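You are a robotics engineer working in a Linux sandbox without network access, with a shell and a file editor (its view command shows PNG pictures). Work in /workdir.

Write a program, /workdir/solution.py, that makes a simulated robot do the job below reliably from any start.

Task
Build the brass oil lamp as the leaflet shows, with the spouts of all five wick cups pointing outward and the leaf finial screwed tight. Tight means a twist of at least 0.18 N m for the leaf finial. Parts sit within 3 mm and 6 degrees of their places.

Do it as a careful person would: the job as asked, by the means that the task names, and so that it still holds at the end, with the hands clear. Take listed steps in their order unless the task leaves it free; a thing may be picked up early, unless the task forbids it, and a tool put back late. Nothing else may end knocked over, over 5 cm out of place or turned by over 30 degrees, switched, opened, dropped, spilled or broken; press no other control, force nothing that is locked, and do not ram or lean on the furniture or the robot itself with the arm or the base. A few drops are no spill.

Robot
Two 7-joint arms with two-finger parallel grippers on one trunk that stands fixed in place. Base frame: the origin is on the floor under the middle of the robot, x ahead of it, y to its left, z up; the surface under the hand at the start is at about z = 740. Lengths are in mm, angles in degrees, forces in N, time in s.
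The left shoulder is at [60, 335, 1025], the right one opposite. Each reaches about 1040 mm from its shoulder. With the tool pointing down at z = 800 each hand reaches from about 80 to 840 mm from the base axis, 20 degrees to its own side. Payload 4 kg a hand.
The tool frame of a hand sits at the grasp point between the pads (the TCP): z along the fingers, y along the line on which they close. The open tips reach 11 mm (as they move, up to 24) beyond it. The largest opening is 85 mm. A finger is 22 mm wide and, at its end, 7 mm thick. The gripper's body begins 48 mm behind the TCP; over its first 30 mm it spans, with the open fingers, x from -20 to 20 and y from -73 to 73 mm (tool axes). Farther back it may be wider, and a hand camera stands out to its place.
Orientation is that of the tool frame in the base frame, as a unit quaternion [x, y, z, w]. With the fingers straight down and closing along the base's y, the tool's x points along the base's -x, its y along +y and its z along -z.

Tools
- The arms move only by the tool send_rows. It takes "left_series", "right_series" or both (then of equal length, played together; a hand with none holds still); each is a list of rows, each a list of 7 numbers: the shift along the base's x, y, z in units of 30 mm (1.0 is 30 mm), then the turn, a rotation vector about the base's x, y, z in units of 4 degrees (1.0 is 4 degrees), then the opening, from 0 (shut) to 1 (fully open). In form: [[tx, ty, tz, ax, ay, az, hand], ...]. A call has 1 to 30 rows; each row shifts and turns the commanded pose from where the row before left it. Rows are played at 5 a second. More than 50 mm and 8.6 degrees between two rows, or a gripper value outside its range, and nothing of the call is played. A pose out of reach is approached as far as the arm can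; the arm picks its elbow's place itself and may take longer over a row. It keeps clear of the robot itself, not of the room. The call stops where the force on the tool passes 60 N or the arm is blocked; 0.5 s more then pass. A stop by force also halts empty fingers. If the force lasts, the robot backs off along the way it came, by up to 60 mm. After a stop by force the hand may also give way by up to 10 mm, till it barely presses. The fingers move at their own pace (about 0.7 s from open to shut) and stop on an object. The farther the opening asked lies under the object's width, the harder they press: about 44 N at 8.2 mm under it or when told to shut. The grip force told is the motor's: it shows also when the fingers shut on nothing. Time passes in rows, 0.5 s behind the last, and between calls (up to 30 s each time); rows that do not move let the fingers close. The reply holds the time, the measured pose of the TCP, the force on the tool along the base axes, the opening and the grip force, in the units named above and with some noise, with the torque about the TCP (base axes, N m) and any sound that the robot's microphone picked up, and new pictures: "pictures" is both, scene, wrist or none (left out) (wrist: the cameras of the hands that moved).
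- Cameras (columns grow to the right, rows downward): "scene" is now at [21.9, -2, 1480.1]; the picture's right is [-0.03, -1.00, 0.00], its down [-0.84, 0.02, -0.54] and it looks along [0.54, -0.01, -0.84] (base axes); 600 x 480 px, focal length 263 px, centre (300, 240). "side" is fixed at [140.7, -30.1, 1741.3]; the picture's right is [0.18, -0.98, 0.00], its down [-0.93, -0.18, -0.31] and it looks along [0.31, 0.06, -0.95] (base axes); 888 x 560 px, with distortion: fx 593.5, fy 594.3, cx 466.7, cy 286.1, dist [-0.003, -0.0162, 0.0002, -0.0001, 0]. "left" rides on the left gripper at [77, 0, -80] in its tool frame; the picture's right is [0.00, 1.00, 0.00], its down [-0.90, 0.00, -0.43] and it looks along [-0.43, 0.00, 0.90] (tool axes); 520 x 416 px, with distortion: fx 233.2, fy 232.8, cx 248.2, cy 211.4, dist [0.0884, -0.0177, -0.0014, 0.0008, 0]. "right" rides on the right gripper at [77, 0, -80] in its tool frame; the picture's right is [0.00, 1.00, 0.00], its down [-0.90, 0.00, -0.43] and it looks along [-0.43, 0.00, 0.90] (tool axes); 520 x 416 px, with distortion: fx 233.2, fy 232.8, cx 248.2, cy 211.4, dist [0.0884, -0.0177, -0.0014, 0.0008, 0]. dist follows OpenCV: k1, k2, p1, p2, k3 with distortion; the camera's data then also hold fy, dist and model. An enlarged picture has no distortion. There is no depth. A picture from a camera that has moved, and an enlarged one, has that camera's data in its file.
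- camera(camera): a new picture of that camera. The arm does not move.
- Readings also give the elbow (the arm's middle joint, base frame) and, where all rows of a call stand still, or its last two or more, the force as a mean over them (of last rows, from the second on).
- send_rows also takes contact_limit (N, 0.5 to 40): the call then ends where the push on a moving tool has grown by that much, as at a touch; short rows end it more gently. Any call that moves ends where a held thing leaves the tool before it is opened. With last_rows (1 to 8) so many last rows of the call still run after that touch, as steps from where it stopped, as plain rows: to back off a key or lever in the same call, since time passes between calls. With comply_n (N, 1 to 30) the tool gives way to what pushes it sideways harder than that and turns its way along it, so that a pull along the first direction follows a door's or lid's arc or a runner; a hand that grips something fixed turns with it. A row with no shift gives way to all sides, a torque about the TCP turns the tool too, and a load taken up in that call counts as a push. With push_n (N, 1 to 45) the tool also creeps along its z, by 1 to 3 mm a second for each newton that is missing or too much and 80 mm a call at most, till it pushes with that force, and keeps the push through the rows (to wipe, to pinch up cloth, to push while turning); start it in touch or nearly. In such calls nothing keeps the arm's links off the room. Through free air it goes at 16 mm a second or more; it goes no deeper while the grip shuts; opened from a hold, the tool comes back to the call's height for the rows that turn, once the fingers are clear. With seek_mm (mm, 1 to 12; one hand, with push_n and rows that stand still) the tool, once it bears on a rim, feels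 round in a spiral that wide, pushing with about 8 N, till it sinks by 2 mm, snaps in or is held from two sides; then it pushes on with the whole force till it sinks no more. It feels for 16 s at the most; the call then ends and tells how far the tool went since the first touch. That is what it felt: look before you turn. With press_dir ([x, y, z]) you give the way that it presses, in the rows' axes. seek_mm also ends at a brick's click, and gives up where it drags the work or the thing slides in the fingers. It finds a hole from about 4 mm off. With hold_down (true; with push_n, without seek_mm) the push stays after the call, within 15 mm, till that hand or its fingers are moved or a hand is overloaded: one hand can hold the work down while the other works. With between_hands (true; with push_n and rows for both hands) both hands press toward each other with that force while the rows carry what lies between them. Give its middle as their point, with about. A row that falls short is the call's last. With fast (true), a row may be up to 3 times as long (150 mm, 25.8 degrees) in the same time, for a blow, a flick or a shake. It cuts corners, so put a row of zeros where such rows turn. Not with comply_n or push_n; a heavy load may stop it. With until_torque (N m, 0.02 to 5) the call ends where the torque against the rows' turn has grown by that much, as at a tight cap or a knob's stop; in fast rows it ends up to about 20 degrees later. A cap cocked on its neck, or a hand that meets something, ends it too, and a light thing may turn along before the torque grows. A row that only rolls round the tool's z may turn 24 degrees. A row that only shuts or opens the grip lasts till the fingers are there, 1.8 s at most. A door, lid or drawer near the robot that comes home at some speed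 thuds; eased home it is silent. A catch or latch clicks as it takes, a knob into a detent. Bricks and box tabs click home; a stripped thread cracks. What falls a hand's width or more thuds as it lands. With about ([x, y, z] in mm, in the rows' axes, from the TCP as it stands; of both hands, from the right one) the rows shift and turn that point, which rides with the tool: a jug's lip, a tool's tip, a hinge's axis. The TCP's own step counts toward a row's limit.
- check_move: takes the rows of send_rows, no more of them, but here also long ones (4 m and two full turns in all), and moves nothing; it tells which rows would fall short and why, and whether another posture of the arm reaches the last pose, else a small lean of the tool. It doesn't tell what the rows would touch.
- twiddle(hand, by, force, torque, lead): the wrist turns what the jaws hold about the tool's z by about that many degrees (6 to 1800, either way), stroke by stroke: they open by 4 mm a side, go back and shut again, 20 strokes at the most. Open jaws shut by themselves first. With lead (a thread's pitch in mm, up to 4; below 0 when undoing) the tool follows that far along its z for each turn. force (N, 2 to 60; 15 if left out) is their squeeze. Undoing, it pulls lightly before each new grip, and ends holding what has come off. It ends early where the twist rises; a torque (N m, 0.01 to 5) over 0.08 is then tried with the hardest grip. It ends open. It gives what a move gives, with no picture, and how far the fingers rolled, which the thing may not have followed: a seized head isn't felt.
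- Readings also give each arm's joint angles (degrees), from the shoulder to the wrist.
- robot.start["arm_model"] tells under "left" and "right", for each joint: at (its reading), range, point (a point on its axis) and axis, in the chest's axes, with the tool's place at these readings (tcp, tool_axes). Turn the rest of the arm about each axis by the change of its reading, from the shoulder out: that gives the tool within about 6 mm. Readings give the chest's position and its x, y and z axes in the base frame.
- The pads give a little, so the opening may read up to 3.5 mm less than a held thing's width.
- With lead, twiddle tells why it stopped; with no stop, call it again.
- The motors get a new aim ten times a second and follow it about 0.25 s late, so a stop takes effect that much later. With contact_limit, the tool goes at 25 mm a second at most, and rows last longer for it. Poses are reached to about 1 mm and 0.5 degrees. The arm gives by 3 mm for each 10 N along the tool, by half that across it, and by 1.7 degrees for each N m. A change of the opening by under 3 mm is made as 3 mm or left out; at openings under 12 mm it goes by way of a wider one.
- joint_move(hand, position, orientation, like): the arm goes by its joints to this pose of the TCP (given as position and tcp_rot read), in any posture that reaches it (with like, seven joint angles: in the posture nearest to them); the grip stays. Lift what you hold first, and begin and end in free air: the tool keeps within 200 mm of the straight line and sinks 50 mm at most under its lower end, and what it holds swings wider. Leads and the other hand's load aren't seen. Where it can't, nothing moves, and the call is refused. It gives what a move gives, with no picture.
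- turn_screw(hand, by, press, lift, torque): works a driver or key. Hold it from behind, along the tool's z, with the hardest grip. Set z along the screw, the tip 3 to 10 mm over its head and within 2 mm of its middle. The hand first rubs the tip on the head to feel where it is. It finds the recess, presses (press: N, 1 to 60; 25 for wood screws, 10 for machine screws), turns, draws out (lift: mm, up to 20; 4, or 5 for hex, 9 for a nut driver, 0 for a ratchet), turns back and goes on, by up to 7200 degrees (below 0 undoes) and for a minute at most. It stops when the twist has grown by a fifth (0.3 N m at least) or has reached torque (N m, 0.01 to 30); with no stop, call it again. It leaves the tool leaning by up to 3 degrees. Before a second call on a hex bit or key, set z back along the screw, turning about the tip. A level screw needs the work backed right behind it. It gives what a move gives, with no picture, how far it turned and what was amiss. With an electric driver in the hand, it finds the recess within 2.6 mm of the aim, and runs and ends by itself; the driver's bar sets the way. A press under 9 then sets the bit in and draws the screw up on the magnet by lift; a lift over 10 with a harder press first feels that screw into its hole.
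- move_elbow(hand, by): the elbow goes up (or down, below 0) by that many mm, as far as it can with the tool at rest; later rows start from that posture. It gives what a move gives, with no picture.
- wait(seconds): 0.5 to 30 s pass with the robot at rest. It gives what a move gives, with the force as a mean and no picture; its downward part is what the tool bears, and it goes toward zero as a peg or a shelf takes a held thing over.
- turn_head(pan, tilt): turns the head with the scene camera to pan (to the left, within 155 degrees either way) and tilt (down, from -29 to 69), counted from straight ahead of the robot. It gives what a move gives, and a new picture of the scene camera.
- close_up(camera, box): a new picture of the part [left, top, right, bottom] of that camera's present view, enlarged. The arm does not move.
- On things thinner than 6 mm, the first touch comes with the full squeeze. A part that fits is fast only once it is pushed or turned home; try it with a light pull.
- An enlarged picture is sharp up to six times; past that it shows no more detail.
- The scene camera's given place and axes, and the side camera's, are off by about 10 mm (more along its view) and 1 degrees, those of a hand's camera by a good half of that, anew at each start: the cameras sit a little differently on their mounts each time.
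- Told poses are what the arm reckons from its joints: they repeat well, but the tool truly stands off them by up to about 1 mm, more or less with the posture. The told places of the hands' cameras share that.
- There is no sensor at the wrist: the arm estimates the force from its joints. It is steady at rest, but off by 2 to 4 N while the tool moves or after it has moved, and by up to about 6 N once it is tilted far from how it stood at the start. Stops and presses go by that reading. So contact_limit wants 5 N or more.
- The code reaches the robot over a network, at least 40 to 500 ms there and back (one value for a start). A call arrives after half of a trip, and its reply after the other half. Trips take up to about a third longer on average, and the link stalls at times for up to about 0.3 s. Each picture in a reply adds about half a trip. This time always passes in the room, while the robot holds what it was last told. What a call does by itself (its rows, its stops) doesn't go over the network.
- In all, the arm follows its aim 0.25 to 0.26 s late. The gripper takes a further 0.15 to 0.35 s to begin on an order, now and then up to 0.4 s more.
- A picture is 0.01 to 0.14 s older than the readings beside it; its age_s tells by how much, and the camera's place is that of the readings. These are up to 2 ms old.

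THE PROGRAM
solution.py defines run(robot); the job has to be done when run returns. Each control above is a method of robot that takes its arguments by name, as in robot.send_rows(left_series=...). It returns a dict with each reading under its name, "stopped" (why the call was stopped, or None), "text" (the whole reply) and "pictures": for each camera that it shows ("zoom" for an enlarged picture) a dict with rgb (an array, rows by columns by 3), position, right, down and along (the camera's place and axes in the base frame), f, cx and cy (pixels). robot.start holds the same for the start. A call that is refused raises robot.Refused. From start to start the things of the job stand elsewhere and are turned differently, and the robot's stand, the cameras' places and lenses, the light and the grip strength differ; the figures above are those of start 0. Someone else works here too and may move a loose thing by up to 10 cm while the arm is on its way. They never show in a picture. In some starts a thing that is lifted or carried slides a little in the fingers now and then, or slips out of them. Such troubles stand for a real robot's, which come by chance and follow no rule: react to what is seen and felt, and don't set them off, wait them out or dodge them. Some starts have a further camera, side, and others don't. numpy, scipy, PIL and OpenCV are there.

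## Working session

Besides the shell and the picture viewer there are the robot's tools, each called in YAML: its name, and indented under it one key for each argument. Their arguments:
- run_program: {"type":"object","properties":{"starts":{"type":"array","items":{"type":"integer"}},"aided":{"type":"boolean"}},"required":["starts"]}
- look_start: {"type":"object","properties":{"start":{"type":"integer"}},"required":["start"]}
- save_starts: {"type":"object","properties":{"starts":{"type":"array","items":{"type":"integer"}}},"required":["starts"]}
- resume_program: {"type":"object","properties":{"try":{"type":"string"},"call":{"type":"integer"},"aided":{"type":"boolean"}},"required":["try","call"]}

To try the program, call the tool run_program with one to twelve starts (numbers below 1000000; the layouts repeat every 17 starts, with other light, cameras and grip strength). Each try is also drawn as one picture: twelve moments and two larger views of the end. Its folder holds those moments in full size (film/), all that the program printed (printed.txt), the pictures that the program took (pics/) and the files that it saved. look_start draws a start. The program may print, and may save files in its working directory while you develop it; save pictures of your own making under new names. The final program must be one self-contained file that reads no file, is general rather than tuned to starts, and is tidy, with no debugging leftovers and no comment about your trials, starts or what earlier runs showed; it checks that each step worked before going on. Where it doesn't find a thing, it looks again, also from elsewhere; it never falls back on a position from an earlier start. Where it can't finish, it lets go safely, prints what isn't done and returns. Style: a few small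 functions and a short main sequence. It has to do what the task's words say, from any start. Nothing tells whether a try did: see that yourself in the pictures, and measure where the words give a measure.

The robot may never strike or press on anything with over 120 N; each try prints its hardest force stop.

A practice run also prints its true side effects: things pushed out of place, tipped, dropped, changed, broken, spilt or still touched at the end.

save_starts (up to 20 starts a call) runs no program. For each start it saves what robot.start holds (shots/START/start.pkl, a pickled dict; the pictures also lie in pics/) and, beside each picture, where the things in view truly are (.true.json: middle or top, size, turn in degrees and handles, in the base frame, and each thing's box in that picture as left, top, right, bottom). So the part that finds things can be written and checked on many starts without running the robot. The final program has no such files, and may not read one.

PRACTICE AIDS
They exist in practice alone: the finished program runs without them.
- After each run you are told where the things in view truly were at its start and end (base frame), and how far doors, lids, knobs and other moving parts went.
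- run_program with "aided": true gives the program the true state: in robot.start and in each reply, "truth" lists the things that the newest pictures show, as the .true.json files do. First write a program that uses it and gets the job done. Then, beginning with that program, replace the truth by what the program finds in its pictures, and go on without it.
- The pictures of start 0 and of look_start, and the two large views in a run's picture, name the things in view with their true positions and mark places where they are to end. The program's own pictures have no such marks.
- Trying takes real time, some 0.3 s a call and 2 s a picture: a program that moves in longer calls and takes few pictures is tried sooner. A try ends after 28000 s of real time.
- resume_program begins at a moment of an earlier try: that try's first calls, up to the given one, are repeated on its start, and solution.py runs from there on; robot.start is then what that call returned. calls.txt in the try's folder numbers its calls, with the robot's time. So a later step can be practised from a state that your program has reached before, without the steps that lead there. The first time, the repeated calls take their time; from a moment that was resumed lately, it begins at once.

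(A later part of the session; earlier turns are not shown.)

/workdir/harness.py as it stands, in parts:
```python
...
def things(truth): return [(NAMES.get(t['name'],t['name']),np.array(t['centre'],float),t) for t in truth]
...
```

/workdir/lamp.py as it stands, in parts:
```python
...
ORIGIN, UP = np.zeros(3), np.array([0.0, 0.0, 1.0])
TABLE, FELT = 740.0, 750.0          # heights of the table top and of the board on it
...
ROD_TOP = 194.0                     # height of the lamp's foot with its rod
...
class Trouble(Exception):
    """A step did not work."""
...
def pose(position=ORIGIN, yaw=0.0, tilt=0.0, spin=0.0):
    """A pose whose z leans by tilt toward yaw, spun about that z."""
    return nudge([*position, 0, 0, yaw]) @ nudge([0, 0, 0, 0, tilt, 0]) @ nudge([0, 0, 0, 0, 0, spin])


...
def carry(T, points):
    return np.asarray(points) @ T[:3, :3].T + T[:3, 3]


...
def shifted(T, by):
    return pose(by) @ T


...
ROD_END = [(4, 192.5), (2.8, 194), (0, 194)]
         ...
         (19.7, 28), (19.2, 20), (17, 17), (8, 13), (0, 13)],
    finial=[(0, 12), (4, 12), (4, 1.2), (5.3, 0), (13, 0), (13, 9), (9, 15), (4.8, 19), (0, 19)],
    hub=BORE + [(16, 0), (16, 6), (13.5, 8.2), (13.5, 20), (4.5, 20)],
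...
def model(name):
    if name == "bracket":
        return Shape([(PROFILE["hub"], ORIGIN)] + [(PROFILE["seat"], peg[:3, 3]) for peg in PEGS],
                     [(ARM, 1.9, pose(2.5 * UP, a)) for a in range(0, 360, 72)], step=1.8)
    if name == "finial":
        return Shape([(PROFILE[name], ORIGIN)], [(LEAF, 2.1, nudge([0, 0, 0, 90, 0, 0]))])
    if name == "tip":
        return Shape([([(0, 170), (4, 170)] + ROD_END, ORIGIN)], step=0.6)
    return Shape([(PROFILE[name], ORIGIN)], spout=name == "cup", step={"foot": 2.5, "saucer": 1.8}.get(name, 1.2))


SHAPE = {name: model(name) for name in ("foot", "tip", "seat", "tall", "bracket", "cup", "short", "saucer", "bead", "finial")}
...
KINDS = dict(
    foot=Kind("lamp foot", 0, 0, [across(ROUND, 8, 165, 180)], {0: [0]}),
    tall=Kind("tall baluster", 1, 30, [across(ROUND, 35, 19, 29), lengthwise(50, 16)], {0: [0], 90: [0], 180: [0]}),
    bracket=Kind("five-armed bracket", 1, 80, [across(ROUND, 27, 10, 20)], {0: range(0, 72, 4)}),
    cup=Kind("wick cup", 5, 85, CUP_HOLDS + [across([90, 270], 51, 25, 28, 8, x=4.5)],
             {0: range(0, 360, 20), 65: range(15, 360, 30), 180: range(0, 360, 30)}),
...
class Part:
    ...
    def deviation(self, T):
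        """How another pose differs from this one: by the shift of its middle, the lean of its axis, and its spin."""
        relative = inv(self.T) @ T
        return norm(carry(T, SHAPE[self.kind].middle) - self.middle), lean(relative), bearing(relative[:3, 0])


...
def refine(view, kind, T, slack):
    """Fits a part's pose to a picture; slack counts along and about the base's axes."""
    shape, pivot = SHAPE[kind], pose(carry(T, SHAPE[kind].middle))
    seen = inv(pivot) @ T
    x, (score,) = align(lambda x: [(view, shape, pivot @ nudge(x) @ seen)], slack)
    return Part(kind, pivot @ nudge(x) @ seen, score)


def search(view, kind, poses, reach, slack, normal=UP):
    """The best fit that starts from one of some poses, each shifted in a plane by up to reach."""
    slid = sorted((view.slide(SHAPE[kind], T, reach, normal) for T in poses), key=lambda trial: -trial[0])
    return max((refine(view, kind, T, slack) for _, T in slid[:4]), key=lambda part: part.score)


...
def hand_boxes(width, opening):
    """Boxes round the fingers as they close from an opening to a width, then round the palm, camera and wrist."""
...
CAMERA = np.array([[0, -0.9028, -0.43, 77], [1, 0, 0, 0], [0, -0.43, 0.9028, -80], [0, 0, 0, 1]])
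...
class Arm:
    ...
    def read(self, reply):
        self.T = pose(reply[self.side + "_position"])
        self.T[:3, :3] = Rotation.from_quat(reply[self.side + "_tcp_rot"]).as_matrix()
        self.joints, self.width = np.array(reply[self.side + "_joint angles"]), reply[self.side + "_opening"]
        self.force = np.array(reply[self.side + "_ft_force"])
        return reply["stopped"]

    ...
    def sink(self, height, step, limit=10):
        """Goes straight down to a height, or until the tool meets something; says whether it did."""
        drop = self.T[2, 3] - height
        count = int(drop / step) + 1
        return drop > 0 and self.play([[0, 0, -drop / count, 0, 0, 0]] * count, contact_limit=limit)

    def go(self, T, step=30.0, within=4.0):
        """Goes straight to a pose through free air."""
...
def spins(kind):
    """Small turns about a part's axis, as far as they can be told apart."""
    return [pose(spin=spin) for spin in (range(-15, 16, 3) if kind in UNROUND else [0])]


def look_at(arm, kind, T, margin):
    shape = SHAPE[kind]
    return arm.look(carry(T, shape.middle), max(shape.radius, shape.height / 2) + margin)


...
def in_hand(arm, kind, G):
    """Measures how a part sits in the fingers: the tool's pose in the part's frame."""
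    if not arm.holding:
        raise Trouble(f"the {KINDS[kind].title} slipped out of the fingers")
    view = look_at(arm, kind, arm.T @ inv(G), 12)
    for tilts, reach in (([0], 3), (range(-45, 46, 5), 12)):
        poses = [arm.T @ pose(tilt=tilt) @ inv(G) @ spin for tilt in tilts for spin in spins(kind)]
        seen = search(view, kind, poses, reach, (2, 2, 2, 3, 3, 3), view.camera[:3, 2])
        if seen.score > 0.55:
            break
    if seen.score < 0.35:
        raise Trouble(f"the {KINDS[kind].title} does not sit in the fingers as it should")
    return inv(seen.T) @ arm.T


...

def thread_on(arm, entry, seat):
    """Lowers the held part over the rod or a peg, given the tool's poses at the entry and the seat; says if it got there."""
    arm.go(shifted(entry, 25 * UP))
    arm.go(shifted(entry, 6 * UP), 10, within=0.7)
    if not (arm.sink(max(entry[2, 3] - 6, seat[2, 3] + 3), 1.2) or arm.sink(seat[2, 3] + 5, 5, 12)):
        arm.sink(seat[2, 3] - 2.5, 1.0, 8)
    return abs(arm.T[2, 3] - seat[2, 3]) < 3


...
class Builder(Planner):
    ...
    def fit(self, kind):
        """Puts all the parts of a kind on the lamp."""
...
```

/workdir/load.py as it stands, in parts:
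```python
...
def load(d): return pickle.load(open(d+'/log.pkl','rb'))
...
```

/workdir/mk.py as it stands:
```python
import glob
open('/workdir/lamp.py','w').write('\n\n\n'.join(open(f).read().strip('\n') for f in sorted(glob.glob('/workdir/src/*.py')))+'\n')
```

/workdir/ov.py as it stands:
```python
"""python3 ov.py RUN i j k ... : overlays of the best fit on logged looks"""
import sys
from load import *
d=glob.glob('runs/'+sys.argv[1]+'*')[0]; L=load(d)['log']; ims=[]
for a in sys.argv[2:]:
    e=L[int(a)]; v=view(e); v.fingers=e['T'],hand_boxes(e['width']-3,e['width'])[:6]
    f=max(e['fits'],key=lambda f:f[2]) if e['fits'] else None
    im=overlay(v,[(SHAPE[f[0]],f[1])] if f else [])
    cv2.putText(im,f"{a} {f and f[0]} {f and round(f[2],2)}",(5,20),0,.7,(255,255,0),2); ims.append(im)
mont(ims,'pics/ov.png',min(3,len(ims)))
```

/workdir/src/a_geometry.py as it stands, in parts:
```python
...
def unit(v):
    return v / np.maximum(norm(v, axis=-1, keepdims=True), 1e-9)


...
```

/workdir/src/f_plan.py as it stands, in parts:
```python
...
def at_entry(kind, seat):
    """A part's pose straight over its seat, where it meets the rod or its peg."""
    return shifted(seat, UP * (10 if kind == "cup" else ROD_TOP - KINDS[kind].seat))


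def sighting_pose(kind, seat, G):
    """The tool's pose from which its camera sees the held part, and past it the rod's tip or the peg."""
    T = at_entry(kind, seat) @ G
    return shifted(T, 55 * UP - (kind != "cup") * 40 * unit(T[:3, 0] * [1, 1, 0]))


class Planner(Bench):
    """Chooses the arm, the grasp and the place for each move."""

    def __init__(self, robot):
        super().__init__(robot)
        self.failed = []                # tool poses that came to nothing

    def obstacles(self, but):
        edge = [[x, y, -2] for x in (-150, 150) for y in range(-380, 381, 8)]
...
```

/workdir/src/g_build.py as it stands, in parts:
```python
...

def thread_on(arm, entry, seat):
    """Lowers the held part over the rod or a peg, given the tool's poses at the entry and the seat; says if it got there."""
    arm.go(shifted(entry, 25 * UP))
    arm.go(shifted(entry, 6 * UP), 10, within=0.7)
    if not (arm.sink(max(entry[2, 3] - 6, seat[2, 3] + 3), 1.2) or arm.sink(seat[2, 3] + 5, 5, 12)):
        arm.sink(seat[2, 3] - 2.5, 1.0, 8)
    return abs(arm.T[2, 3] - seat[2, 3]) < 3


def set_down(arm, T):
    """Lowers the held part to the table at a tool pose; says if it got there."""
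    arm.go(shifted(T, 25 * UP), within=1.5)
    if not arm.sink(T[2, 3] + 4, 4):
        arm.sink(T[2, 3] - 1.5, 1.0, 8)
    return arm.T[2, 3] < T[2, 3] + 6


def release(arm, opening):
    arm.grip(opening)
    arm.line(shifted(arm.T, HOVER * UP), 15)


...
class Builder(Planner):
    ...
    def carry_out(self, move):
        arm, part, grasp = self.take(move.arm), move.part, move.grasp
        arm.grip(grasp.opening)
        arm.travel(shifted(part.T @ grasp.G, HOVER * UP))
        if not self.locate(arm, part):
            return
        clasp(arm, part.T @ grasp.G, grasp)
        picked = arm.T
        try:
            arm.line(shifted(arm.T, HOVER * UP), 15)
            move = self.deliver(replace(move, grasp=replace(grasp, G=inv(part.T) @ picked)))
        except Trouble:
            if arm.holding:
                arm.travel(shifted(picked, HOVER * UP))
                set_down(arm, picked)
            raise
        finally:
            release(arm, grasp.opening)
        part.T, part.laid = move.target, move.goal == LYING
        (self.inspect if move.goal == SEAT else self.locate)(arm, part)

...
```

View /workdir/pics/ov.png

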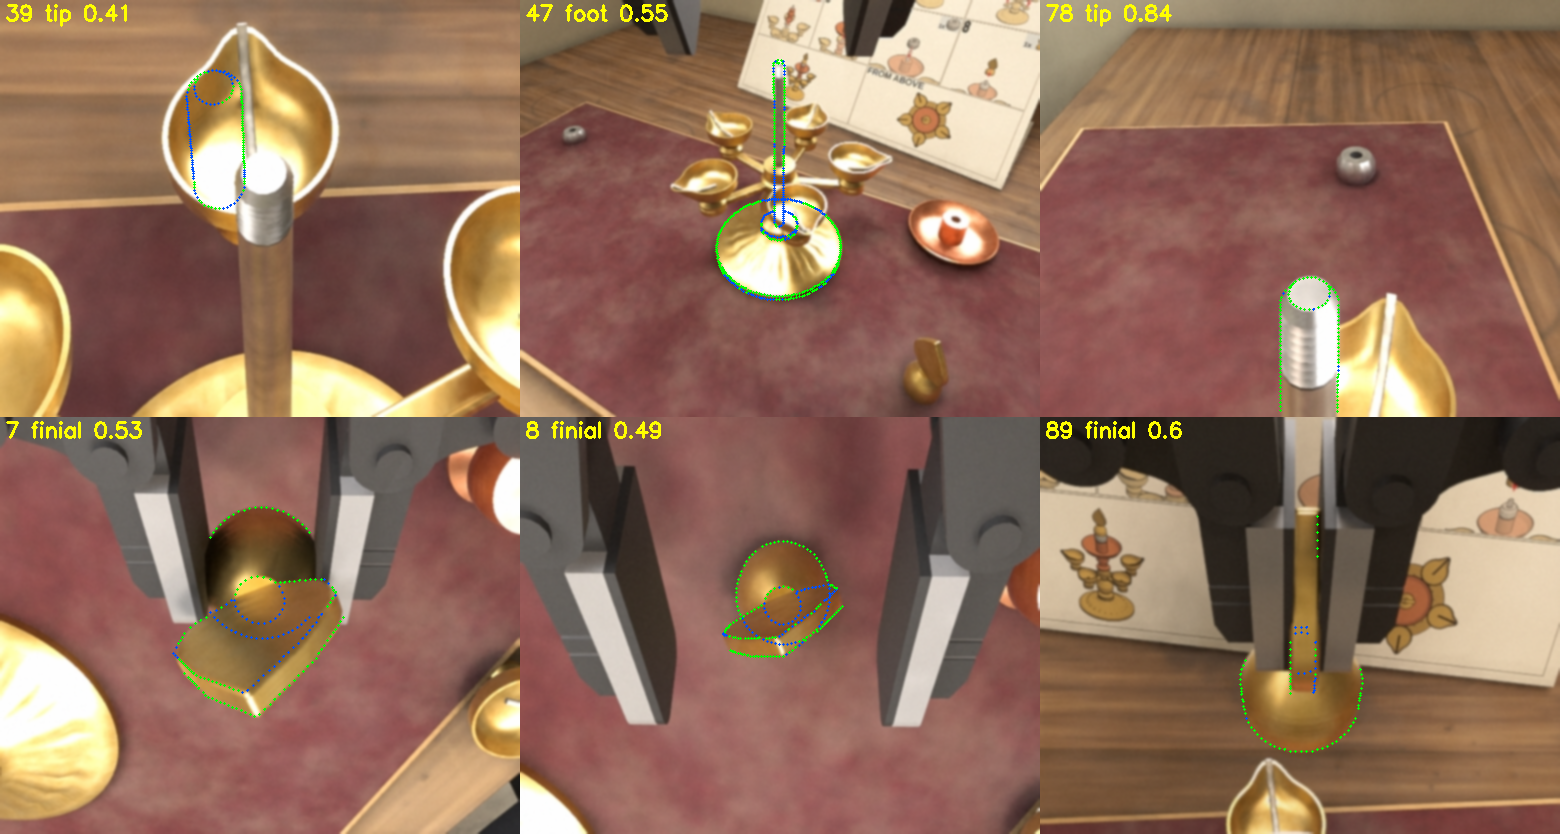

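```bash
cd /workdir; python3 - <<'E'
from load import *
L=load('runs/017_start12')['log']
for i in (79,83,87,90):
    print(i,[c.tolist() for k,c,t in harness.things(L[i]['truth']) if k=='cup'])
E
head -2 runs/017_start12/calls.txt; tail -22 runs/017_start12/calls.txt | head -8
python3 - <<'E'
s=open('/workdir/src/b_shapes.py').read()
s=s.replace("(9, 15), (4.8, 19), (0, 19)]","(9, 15), (4.8, 19.3), (0, 21.5)]")
s=s.replace("[(0, 170), (4, 170)] + ROD_END","[(0, 170), (3.9, 170), (3.9, 182), (4, 182)] + ROD_END")
open('/workdir/src/b_shapes.py','w').write(s)
s=open('/workdir/src/g_build.py').read()
a=s.index("    view = look_at(arm, kind, arm.T @ inv(G), 12)"); b=s.index("def thread_on")
s=s[:a]+'''    view, best = look_at(arm, kind, arm.T @ inv(G), 12), Part(kind, None, 0.0)
    for tilts, reach, slack in (([0], 3, 0.01), ([0], 3, 3), (range(-45, 46, 5), 15, 3)):
        poses = [arm.T @ pose(tilt=tilt) @ inv(G) @ spin for tilt in tilts for spin in spins(kind)]
        seen = search(view, kind, poses, reach, (2, 2, 2, slack, slack, 3), view.camera[:3, 2])
        best = seen if seen.score > best.score + 0.05 else best
    if best.score < 0.38:
        raise Trouble(f"the {KINDS[kind].title} does not sit in the fingers as it should")
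    return inv(best.T) @ arm.T


def sight(arm, name, T):
    """Measures where the rod's tip or a peg stands, which must be close to where it is thought to."""
    view, thought = arm.look(carry(T, SHAPE[name].middle), 30), Part(name, T)
    fits = [refine(view, name, shifted(T, [x, y, 0]), (3, 3, 0.5, 0.3, 0.3, 0.01)) for x, y in product((-4, -2, 0, 2, 4), repeat=2)]
    seen = max(fits, key=lambda fit: fit.score - thought.deviation(fit.T)[0] / 50)
    if seen.score < 0.46:
        raise Trouble("the lamp is not where it was")
    return seen.middle


'''+s[b:]
open('/workdir/src/g_build.py','w').write(s)
E
python3 mk.py; cat > t4.py <<'E'
"""replays sight / in_hand on logged looks"""
import os; os.environ['OMP_NUM_THREADS']=os.environ['OPENBLAS_NUM_THREADS']='1'
from load import *
import lamp,sys,time
np.set_printoptions(precision=1,suppress=True,linewidth=160)
class A:
    holding=True
    def __init__(s,e): s.e=e; s.T=e['T']
    def look(s,*a):
        v=view(s.e); v.fingers=s.T,hand_boxes(s.e['width']-3,s.e['width'])[:6]; return v
rec=[]; r0=lamp.refine
def rr(*a):
    p=r0(*a); rec.append(p); return p
lamp.refine=rr
for run in sys.argv[1:]:
  L=load(glob.glob(f'runs/{run}*')[0])['log']
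  for i,e in enumerate(L):
    if e['fits'] and e['fits'][0][0] in('tip','seat'):
        k=e['fits'][0][0]; old=max(e['fits'],key=lambda f:f[2]); T=pose(e['point'])@pose(-SHAPE[k].middle) if k=='tip' else pose(e['point'])@pose(-SHAPE[k].middle)
        if k=='tip': T[2,3]=750
        out=[]
        for sh in ([0,0,0],[25,10,0],[-12,-15,0]):
            rec.clear(); t0=time.time()
            try: p=sight(A(e),k,shifted(T,sh))
            except Trouble: p=None
            b=max(rec,key=lambda p:p.score); out.append(f"{b.score:.2f} {b.middle-e['point']}" if not any(sh) else f"{b.score:.2f}")
        print(run,i,k,f'old {old[2]:.2f}',*out,f'{time.time()-t0:.1f}s')
E
python3 t4.py 017 015
```

```text
79 [[554.0, 60.0, 850.0], [515.0, -8.0, 850.0], [438.0, 7.0, 850.0], [429.0, 86.0, 850.0], [501.0, 119.0, 850.0]]
83 [[554.0, 60.0, 850.0], [515.0, -8.0, 850.0], [438.0, 7.0, 850.0], [429.0, 86.0, 850.0], [501.0, 119.0, 850.0]]
87 [[554.0, 60.0, 850.0], [515.0, -8.0, 850.0], [438.0, 7.0, 850.0], [429.0, 86.0, 850.0], [501.0, 119.0, 850.0]]
90 [[554.0, 60.0, 850.0], [515.0, -8.0, 850.0], [438.0, 7.0, 850.0], [429.0, 86.0, 850.0], [501.0, 119.0, 850.0]]
1 8.7 s joint_move
2 9.9 s send_rows
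456 1112.4 s send_rows
457 1114.9 s send_rows
458 1116.8 s send_rows
459 1118.7 s send_rows
460 1119.2 s close_up
461 1120.9 s send_rows
462 1122.3 s send_rows
463 1129.0 s joint_move
017 11 tip old 0.69 0.64 [ 0.5 -0.4 -0.4] 0.19 0.10 0.3s
017 15 tip old 0.69 0.60 [ 1.1 -0.5 -0. ] 0.17 0.25 0.3s
017 19 seat old 0.77 0.77 [-0.5  0.1 -0.3] 0.18 0.20 0.3s
017 23 seat old 0.79 0.78 [-0.7  1.  -0. ] 0.20 0.25 0.3s
017 27 seat old 0.51 0.58 [ 1.3  0.  -0.4] 0.13 0.19 0.3s
017 31 seat old 0.74 0.75 [-1.7 -0.3 -0.2] 0.25 0.22 0.3s
017 35 seat old 0.73 0.73 [-1.3  0.5  0.1] 0.27 0.15 0.3s
017 39 tip old 0.41 0.58 [ 0.  -0.4 -0.6] 0.33 0.27 0.3s
017 46 tip old 0.20 0.20 [-0.5 -1.8  0. ] 0.10 0.23 0.3s
017 78 tip old 0.84 0.69 [ 1.2  0.8 -1.1] 0.22 0.17 0.2s
017 82 tip old 0.63 0.71 [0.8 0.5 0.1] 0.38 0.31 0.3s
017 86 tip old 0.69 0.67 [ 1.5  1.  -0.1] 0.17 0.16 0.3s
017 90 tip old 0.64 0.69 [ 1.2 -0.   0.2] 0.20 0.13 0.3s
015 3 tip old 0.70 0.59 [ 0.8 -0.6  0.2] 0.20 0.26 0.3s
015 7 seat old 0.76 0.77 [ 0.5  0.4 -0.4] 0.19 0.25 0.3s
015 11 seat old 0.72 0.74 [-0.1  0.5  0.1] 0.18 0.26 0.3s
015 15 seat old 0.56 0.58 [-1.1  1.6 -0.2] 0.19 0.14 0.3s
015 19 seat old 0.75 0.76 [ 0.5  1.  -0.1] 0.26 0.24 0.3s
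015 23 seat old 0.70 0.70 [ 0.5 -0.3  0.1] 0.23 0.13 0.3s
015 27 tip old 0.67 0.58 [ 0.   0.1 -0.4] 0.23 0.36 0.3s
015 31 tip old 0.64 0.70 [-0.1  0.1 -0. ] 0.31 0.41 0.3s
015 35 tip old 0.87 0.88 [0.9 0.5 0.1] 0.18 0.11 0.3s
```

```bash
cd /workdir
python3 - <<'E'
s=open('/workdir/src/f_plan.py').read()
a=s.index("    T = at_entry(kind, seat) @ G"); b=s.index("class Planner")
s=s[:a]+'''    shape, entry = SHAPE[kind], at_entry(kind, seat)
    rise = max(55, FELT + ROD_TOP + 25 - entry[2, 3])
    T = shifted(entry @ G, rise * UP)
    side, eye = unit(T[:3, 0] * [1, 1, 0]), carry(T, CAMERA[:3, 3]) - entry[:3, 3]
    shares = np.minimum((rise + np.array([0, shape.height])) / eye[2], 0.7)
    return shifted(T, -side * max(0, *(shape.radius + 12 - eye @ side * shares) / (1 - shares)))


'''+s[b:]
open('/workdir/src/f_plan.py','w').write(s)
s=open('/workdir/src/g_build.py').read()
s=s.replace('''    arm.go(shifted(entry, 25 * UP))
    arm.go(shifted(entry, 6 * UP), 10, within=0.7)
    if not (arm.sink(max''','''    line_up(arm, entry)
    if not (arm.sink(max''')
s=s.replace('''def thread_on(''','''def line_up(arm, entry):
    """Goes across to over a tool pose, and down to just above it."""
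    arm.go(shifted(entry, UP * (arm.T - entry)[2, 3]))
    arm.go(shifted(entry, 6 * UP), 15, within=0.7)


def thread_on(''')
s=s.replace('''                set_down(arm, picked)
            raise
        finally:
            release(arm, grasp.opening)
''','''                set_down(arm, picked)
            release(arm, grasp.opening)
            raise
        release(arm, grasp.opening)
''')
open('/workdir/src/g_build.py','w').write(s)
E
for z in 180.5 181.2; do sed -i -E "s/\(3.9, 18[0-9.]+\), \(4, 18[0-9.]+\)/(3.9, $z), (4, $z)/" src/b_shapes.py; python3 mk.py; echo $z; python3 t4.py 017 015 | grep tip | cut -c1-60; done; python3 ov.py 017 11 15 78 46 82 86
```

```text
180.5
017 11 tip old 0.69 0.60 [ 0.7 -1.1  0.2] 0.17 0.12 0.3s
017 15 tip old 0.69 0.56 [ 0.5 -0.8  0.6] 0.15 0.25 0.3s
017 39 tip old 0.41 0.56 [ 0.7 -0.4 -0. ] 0.28 0.29 0.3s
017 46 tip old 0.20 0.21 [-0.6 -1.   0. ] 0.11 0.24 0.3s
017 78 tip old 0.84 0.66 [ 1.3 -1.   0.1] 0.21 0.17 0.2s
017 82 tip old 0.63 0.66 [ 0.7  0.4 -0.1] 0.38 0.30 0.3s
017 86 tip old 0.69 0.61 [ 1.3  1.  -0.2] 0.17 0.16 0.3s
017 90 tip old 0.64 0.67 [ 1.4 -0.  -0. ] 0.20 0.13 0.3s
015 3 tip old 0.70 0.58 [ 0.5 -0.8  0.5] 0.20 0.27 0.3s
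015 27 tip old 0.67 0.56 [0.2 1.  0.4] 0.22 0.36 0.3s
015 31 tip old 0.64 0.65 [-0.2 -0.  -0.1] 0.32 0.31 0.3s
015 35 tip old 0.87 0.88 [0.9 0.5 0.1] 0.18 0.12 0.3s
181.2
017 11 tip old 0.69 0.60 [ 0.7 -1.1  0.2] 0.18 0.10 0.3s
017 15 tip old 0.69 0.56 [ 0.6 -0.8  0.5] 0.15 0.24 0.3s
017 39 tip old 0.41 0.57 [ 0.3 -0.4  0.1] 0.31 0.29 0.3s
017 46 tip old 0.20 0.20 [-0.4 -2.2  0.1] 0.10 0.23 0.3s
017 78 tip old 0.84 0.65 [ 1.3 -0.9  0. ] 0.20 0.17 0.2s
017 82 tip old 0.63 0.69 [ 0.7  0.4 -0. ] 0.39 0.31 0.3s
017 86 tip old 0.69 0.64 [ 1.4  1.  -0.1] 0.17 0.16 0.3s
017 90 tip old 0.64 0.69 [ 1.3 -0.   0. ] 0.20 0.13 0.3s
015 3 tip old 0.70 0.57 [ 0.5 -0.8  0.5] 0.22 0.26 0.3s
015 27 tip old 0.67 0.56 [0.2 1.  0.4] 0.22 0.36 0.3s
015 31 tip old 0.64 0.68 [-0.1  0.  -0.1] 0.31 0.30 0.3s
015 35 tip old 0.87 0.88 [0.9 0.5 0.1] 0.19 0.11 0.3s
```

View /workdir/pics/ov.png

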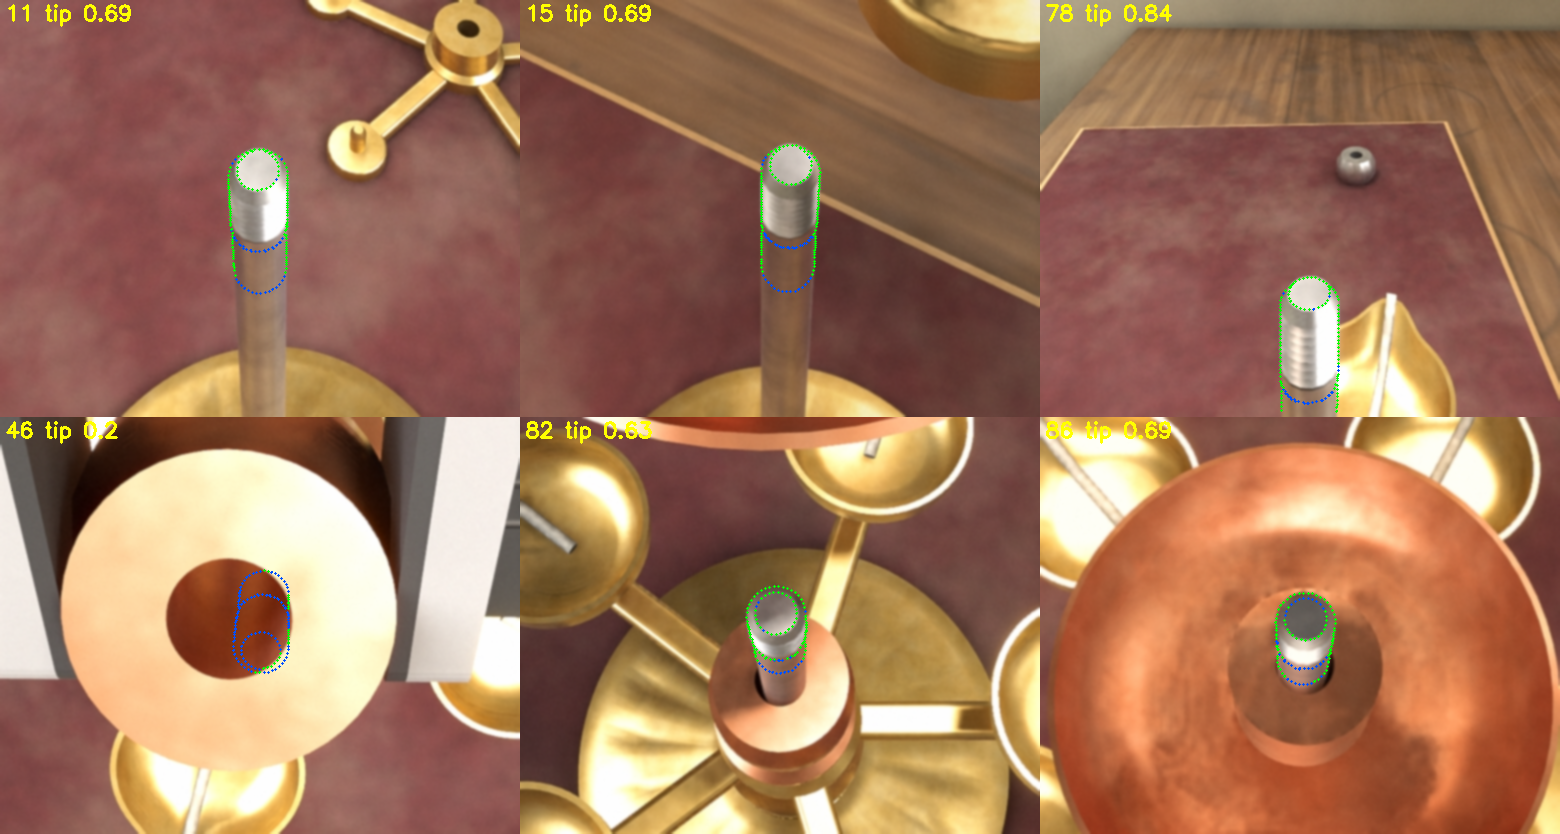

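```bash
cd /workdir; ls; wc -l src/*.py
```

```text
__pycache__
ba.py
cal0.pkl
data0.pkl
dbg.py
dev.py
draw.py
fit0.py
harness.py
lamp.py
load.py
mk.py
mkset.py
mont.py
off.py
ov.py
pics
prof
rectv.py
ref.pkl
ref.py
ref2.py
ref3.py
ref4.py
res.pkl
runs
set.pkl
shots
solution.py
src
start0
t.py
t1.py
t2.out
t2.py
t3.py
t4.py
tab.py
vis.py
   95 src/a_geometry.py
  185 src/b_shapes.py
  178 src/c_vision.py
  224 src/d_arm.py
  162 src/e_bench.py
  175 src/f_plan.py
  247 src/g_build.py
 1266 total
```

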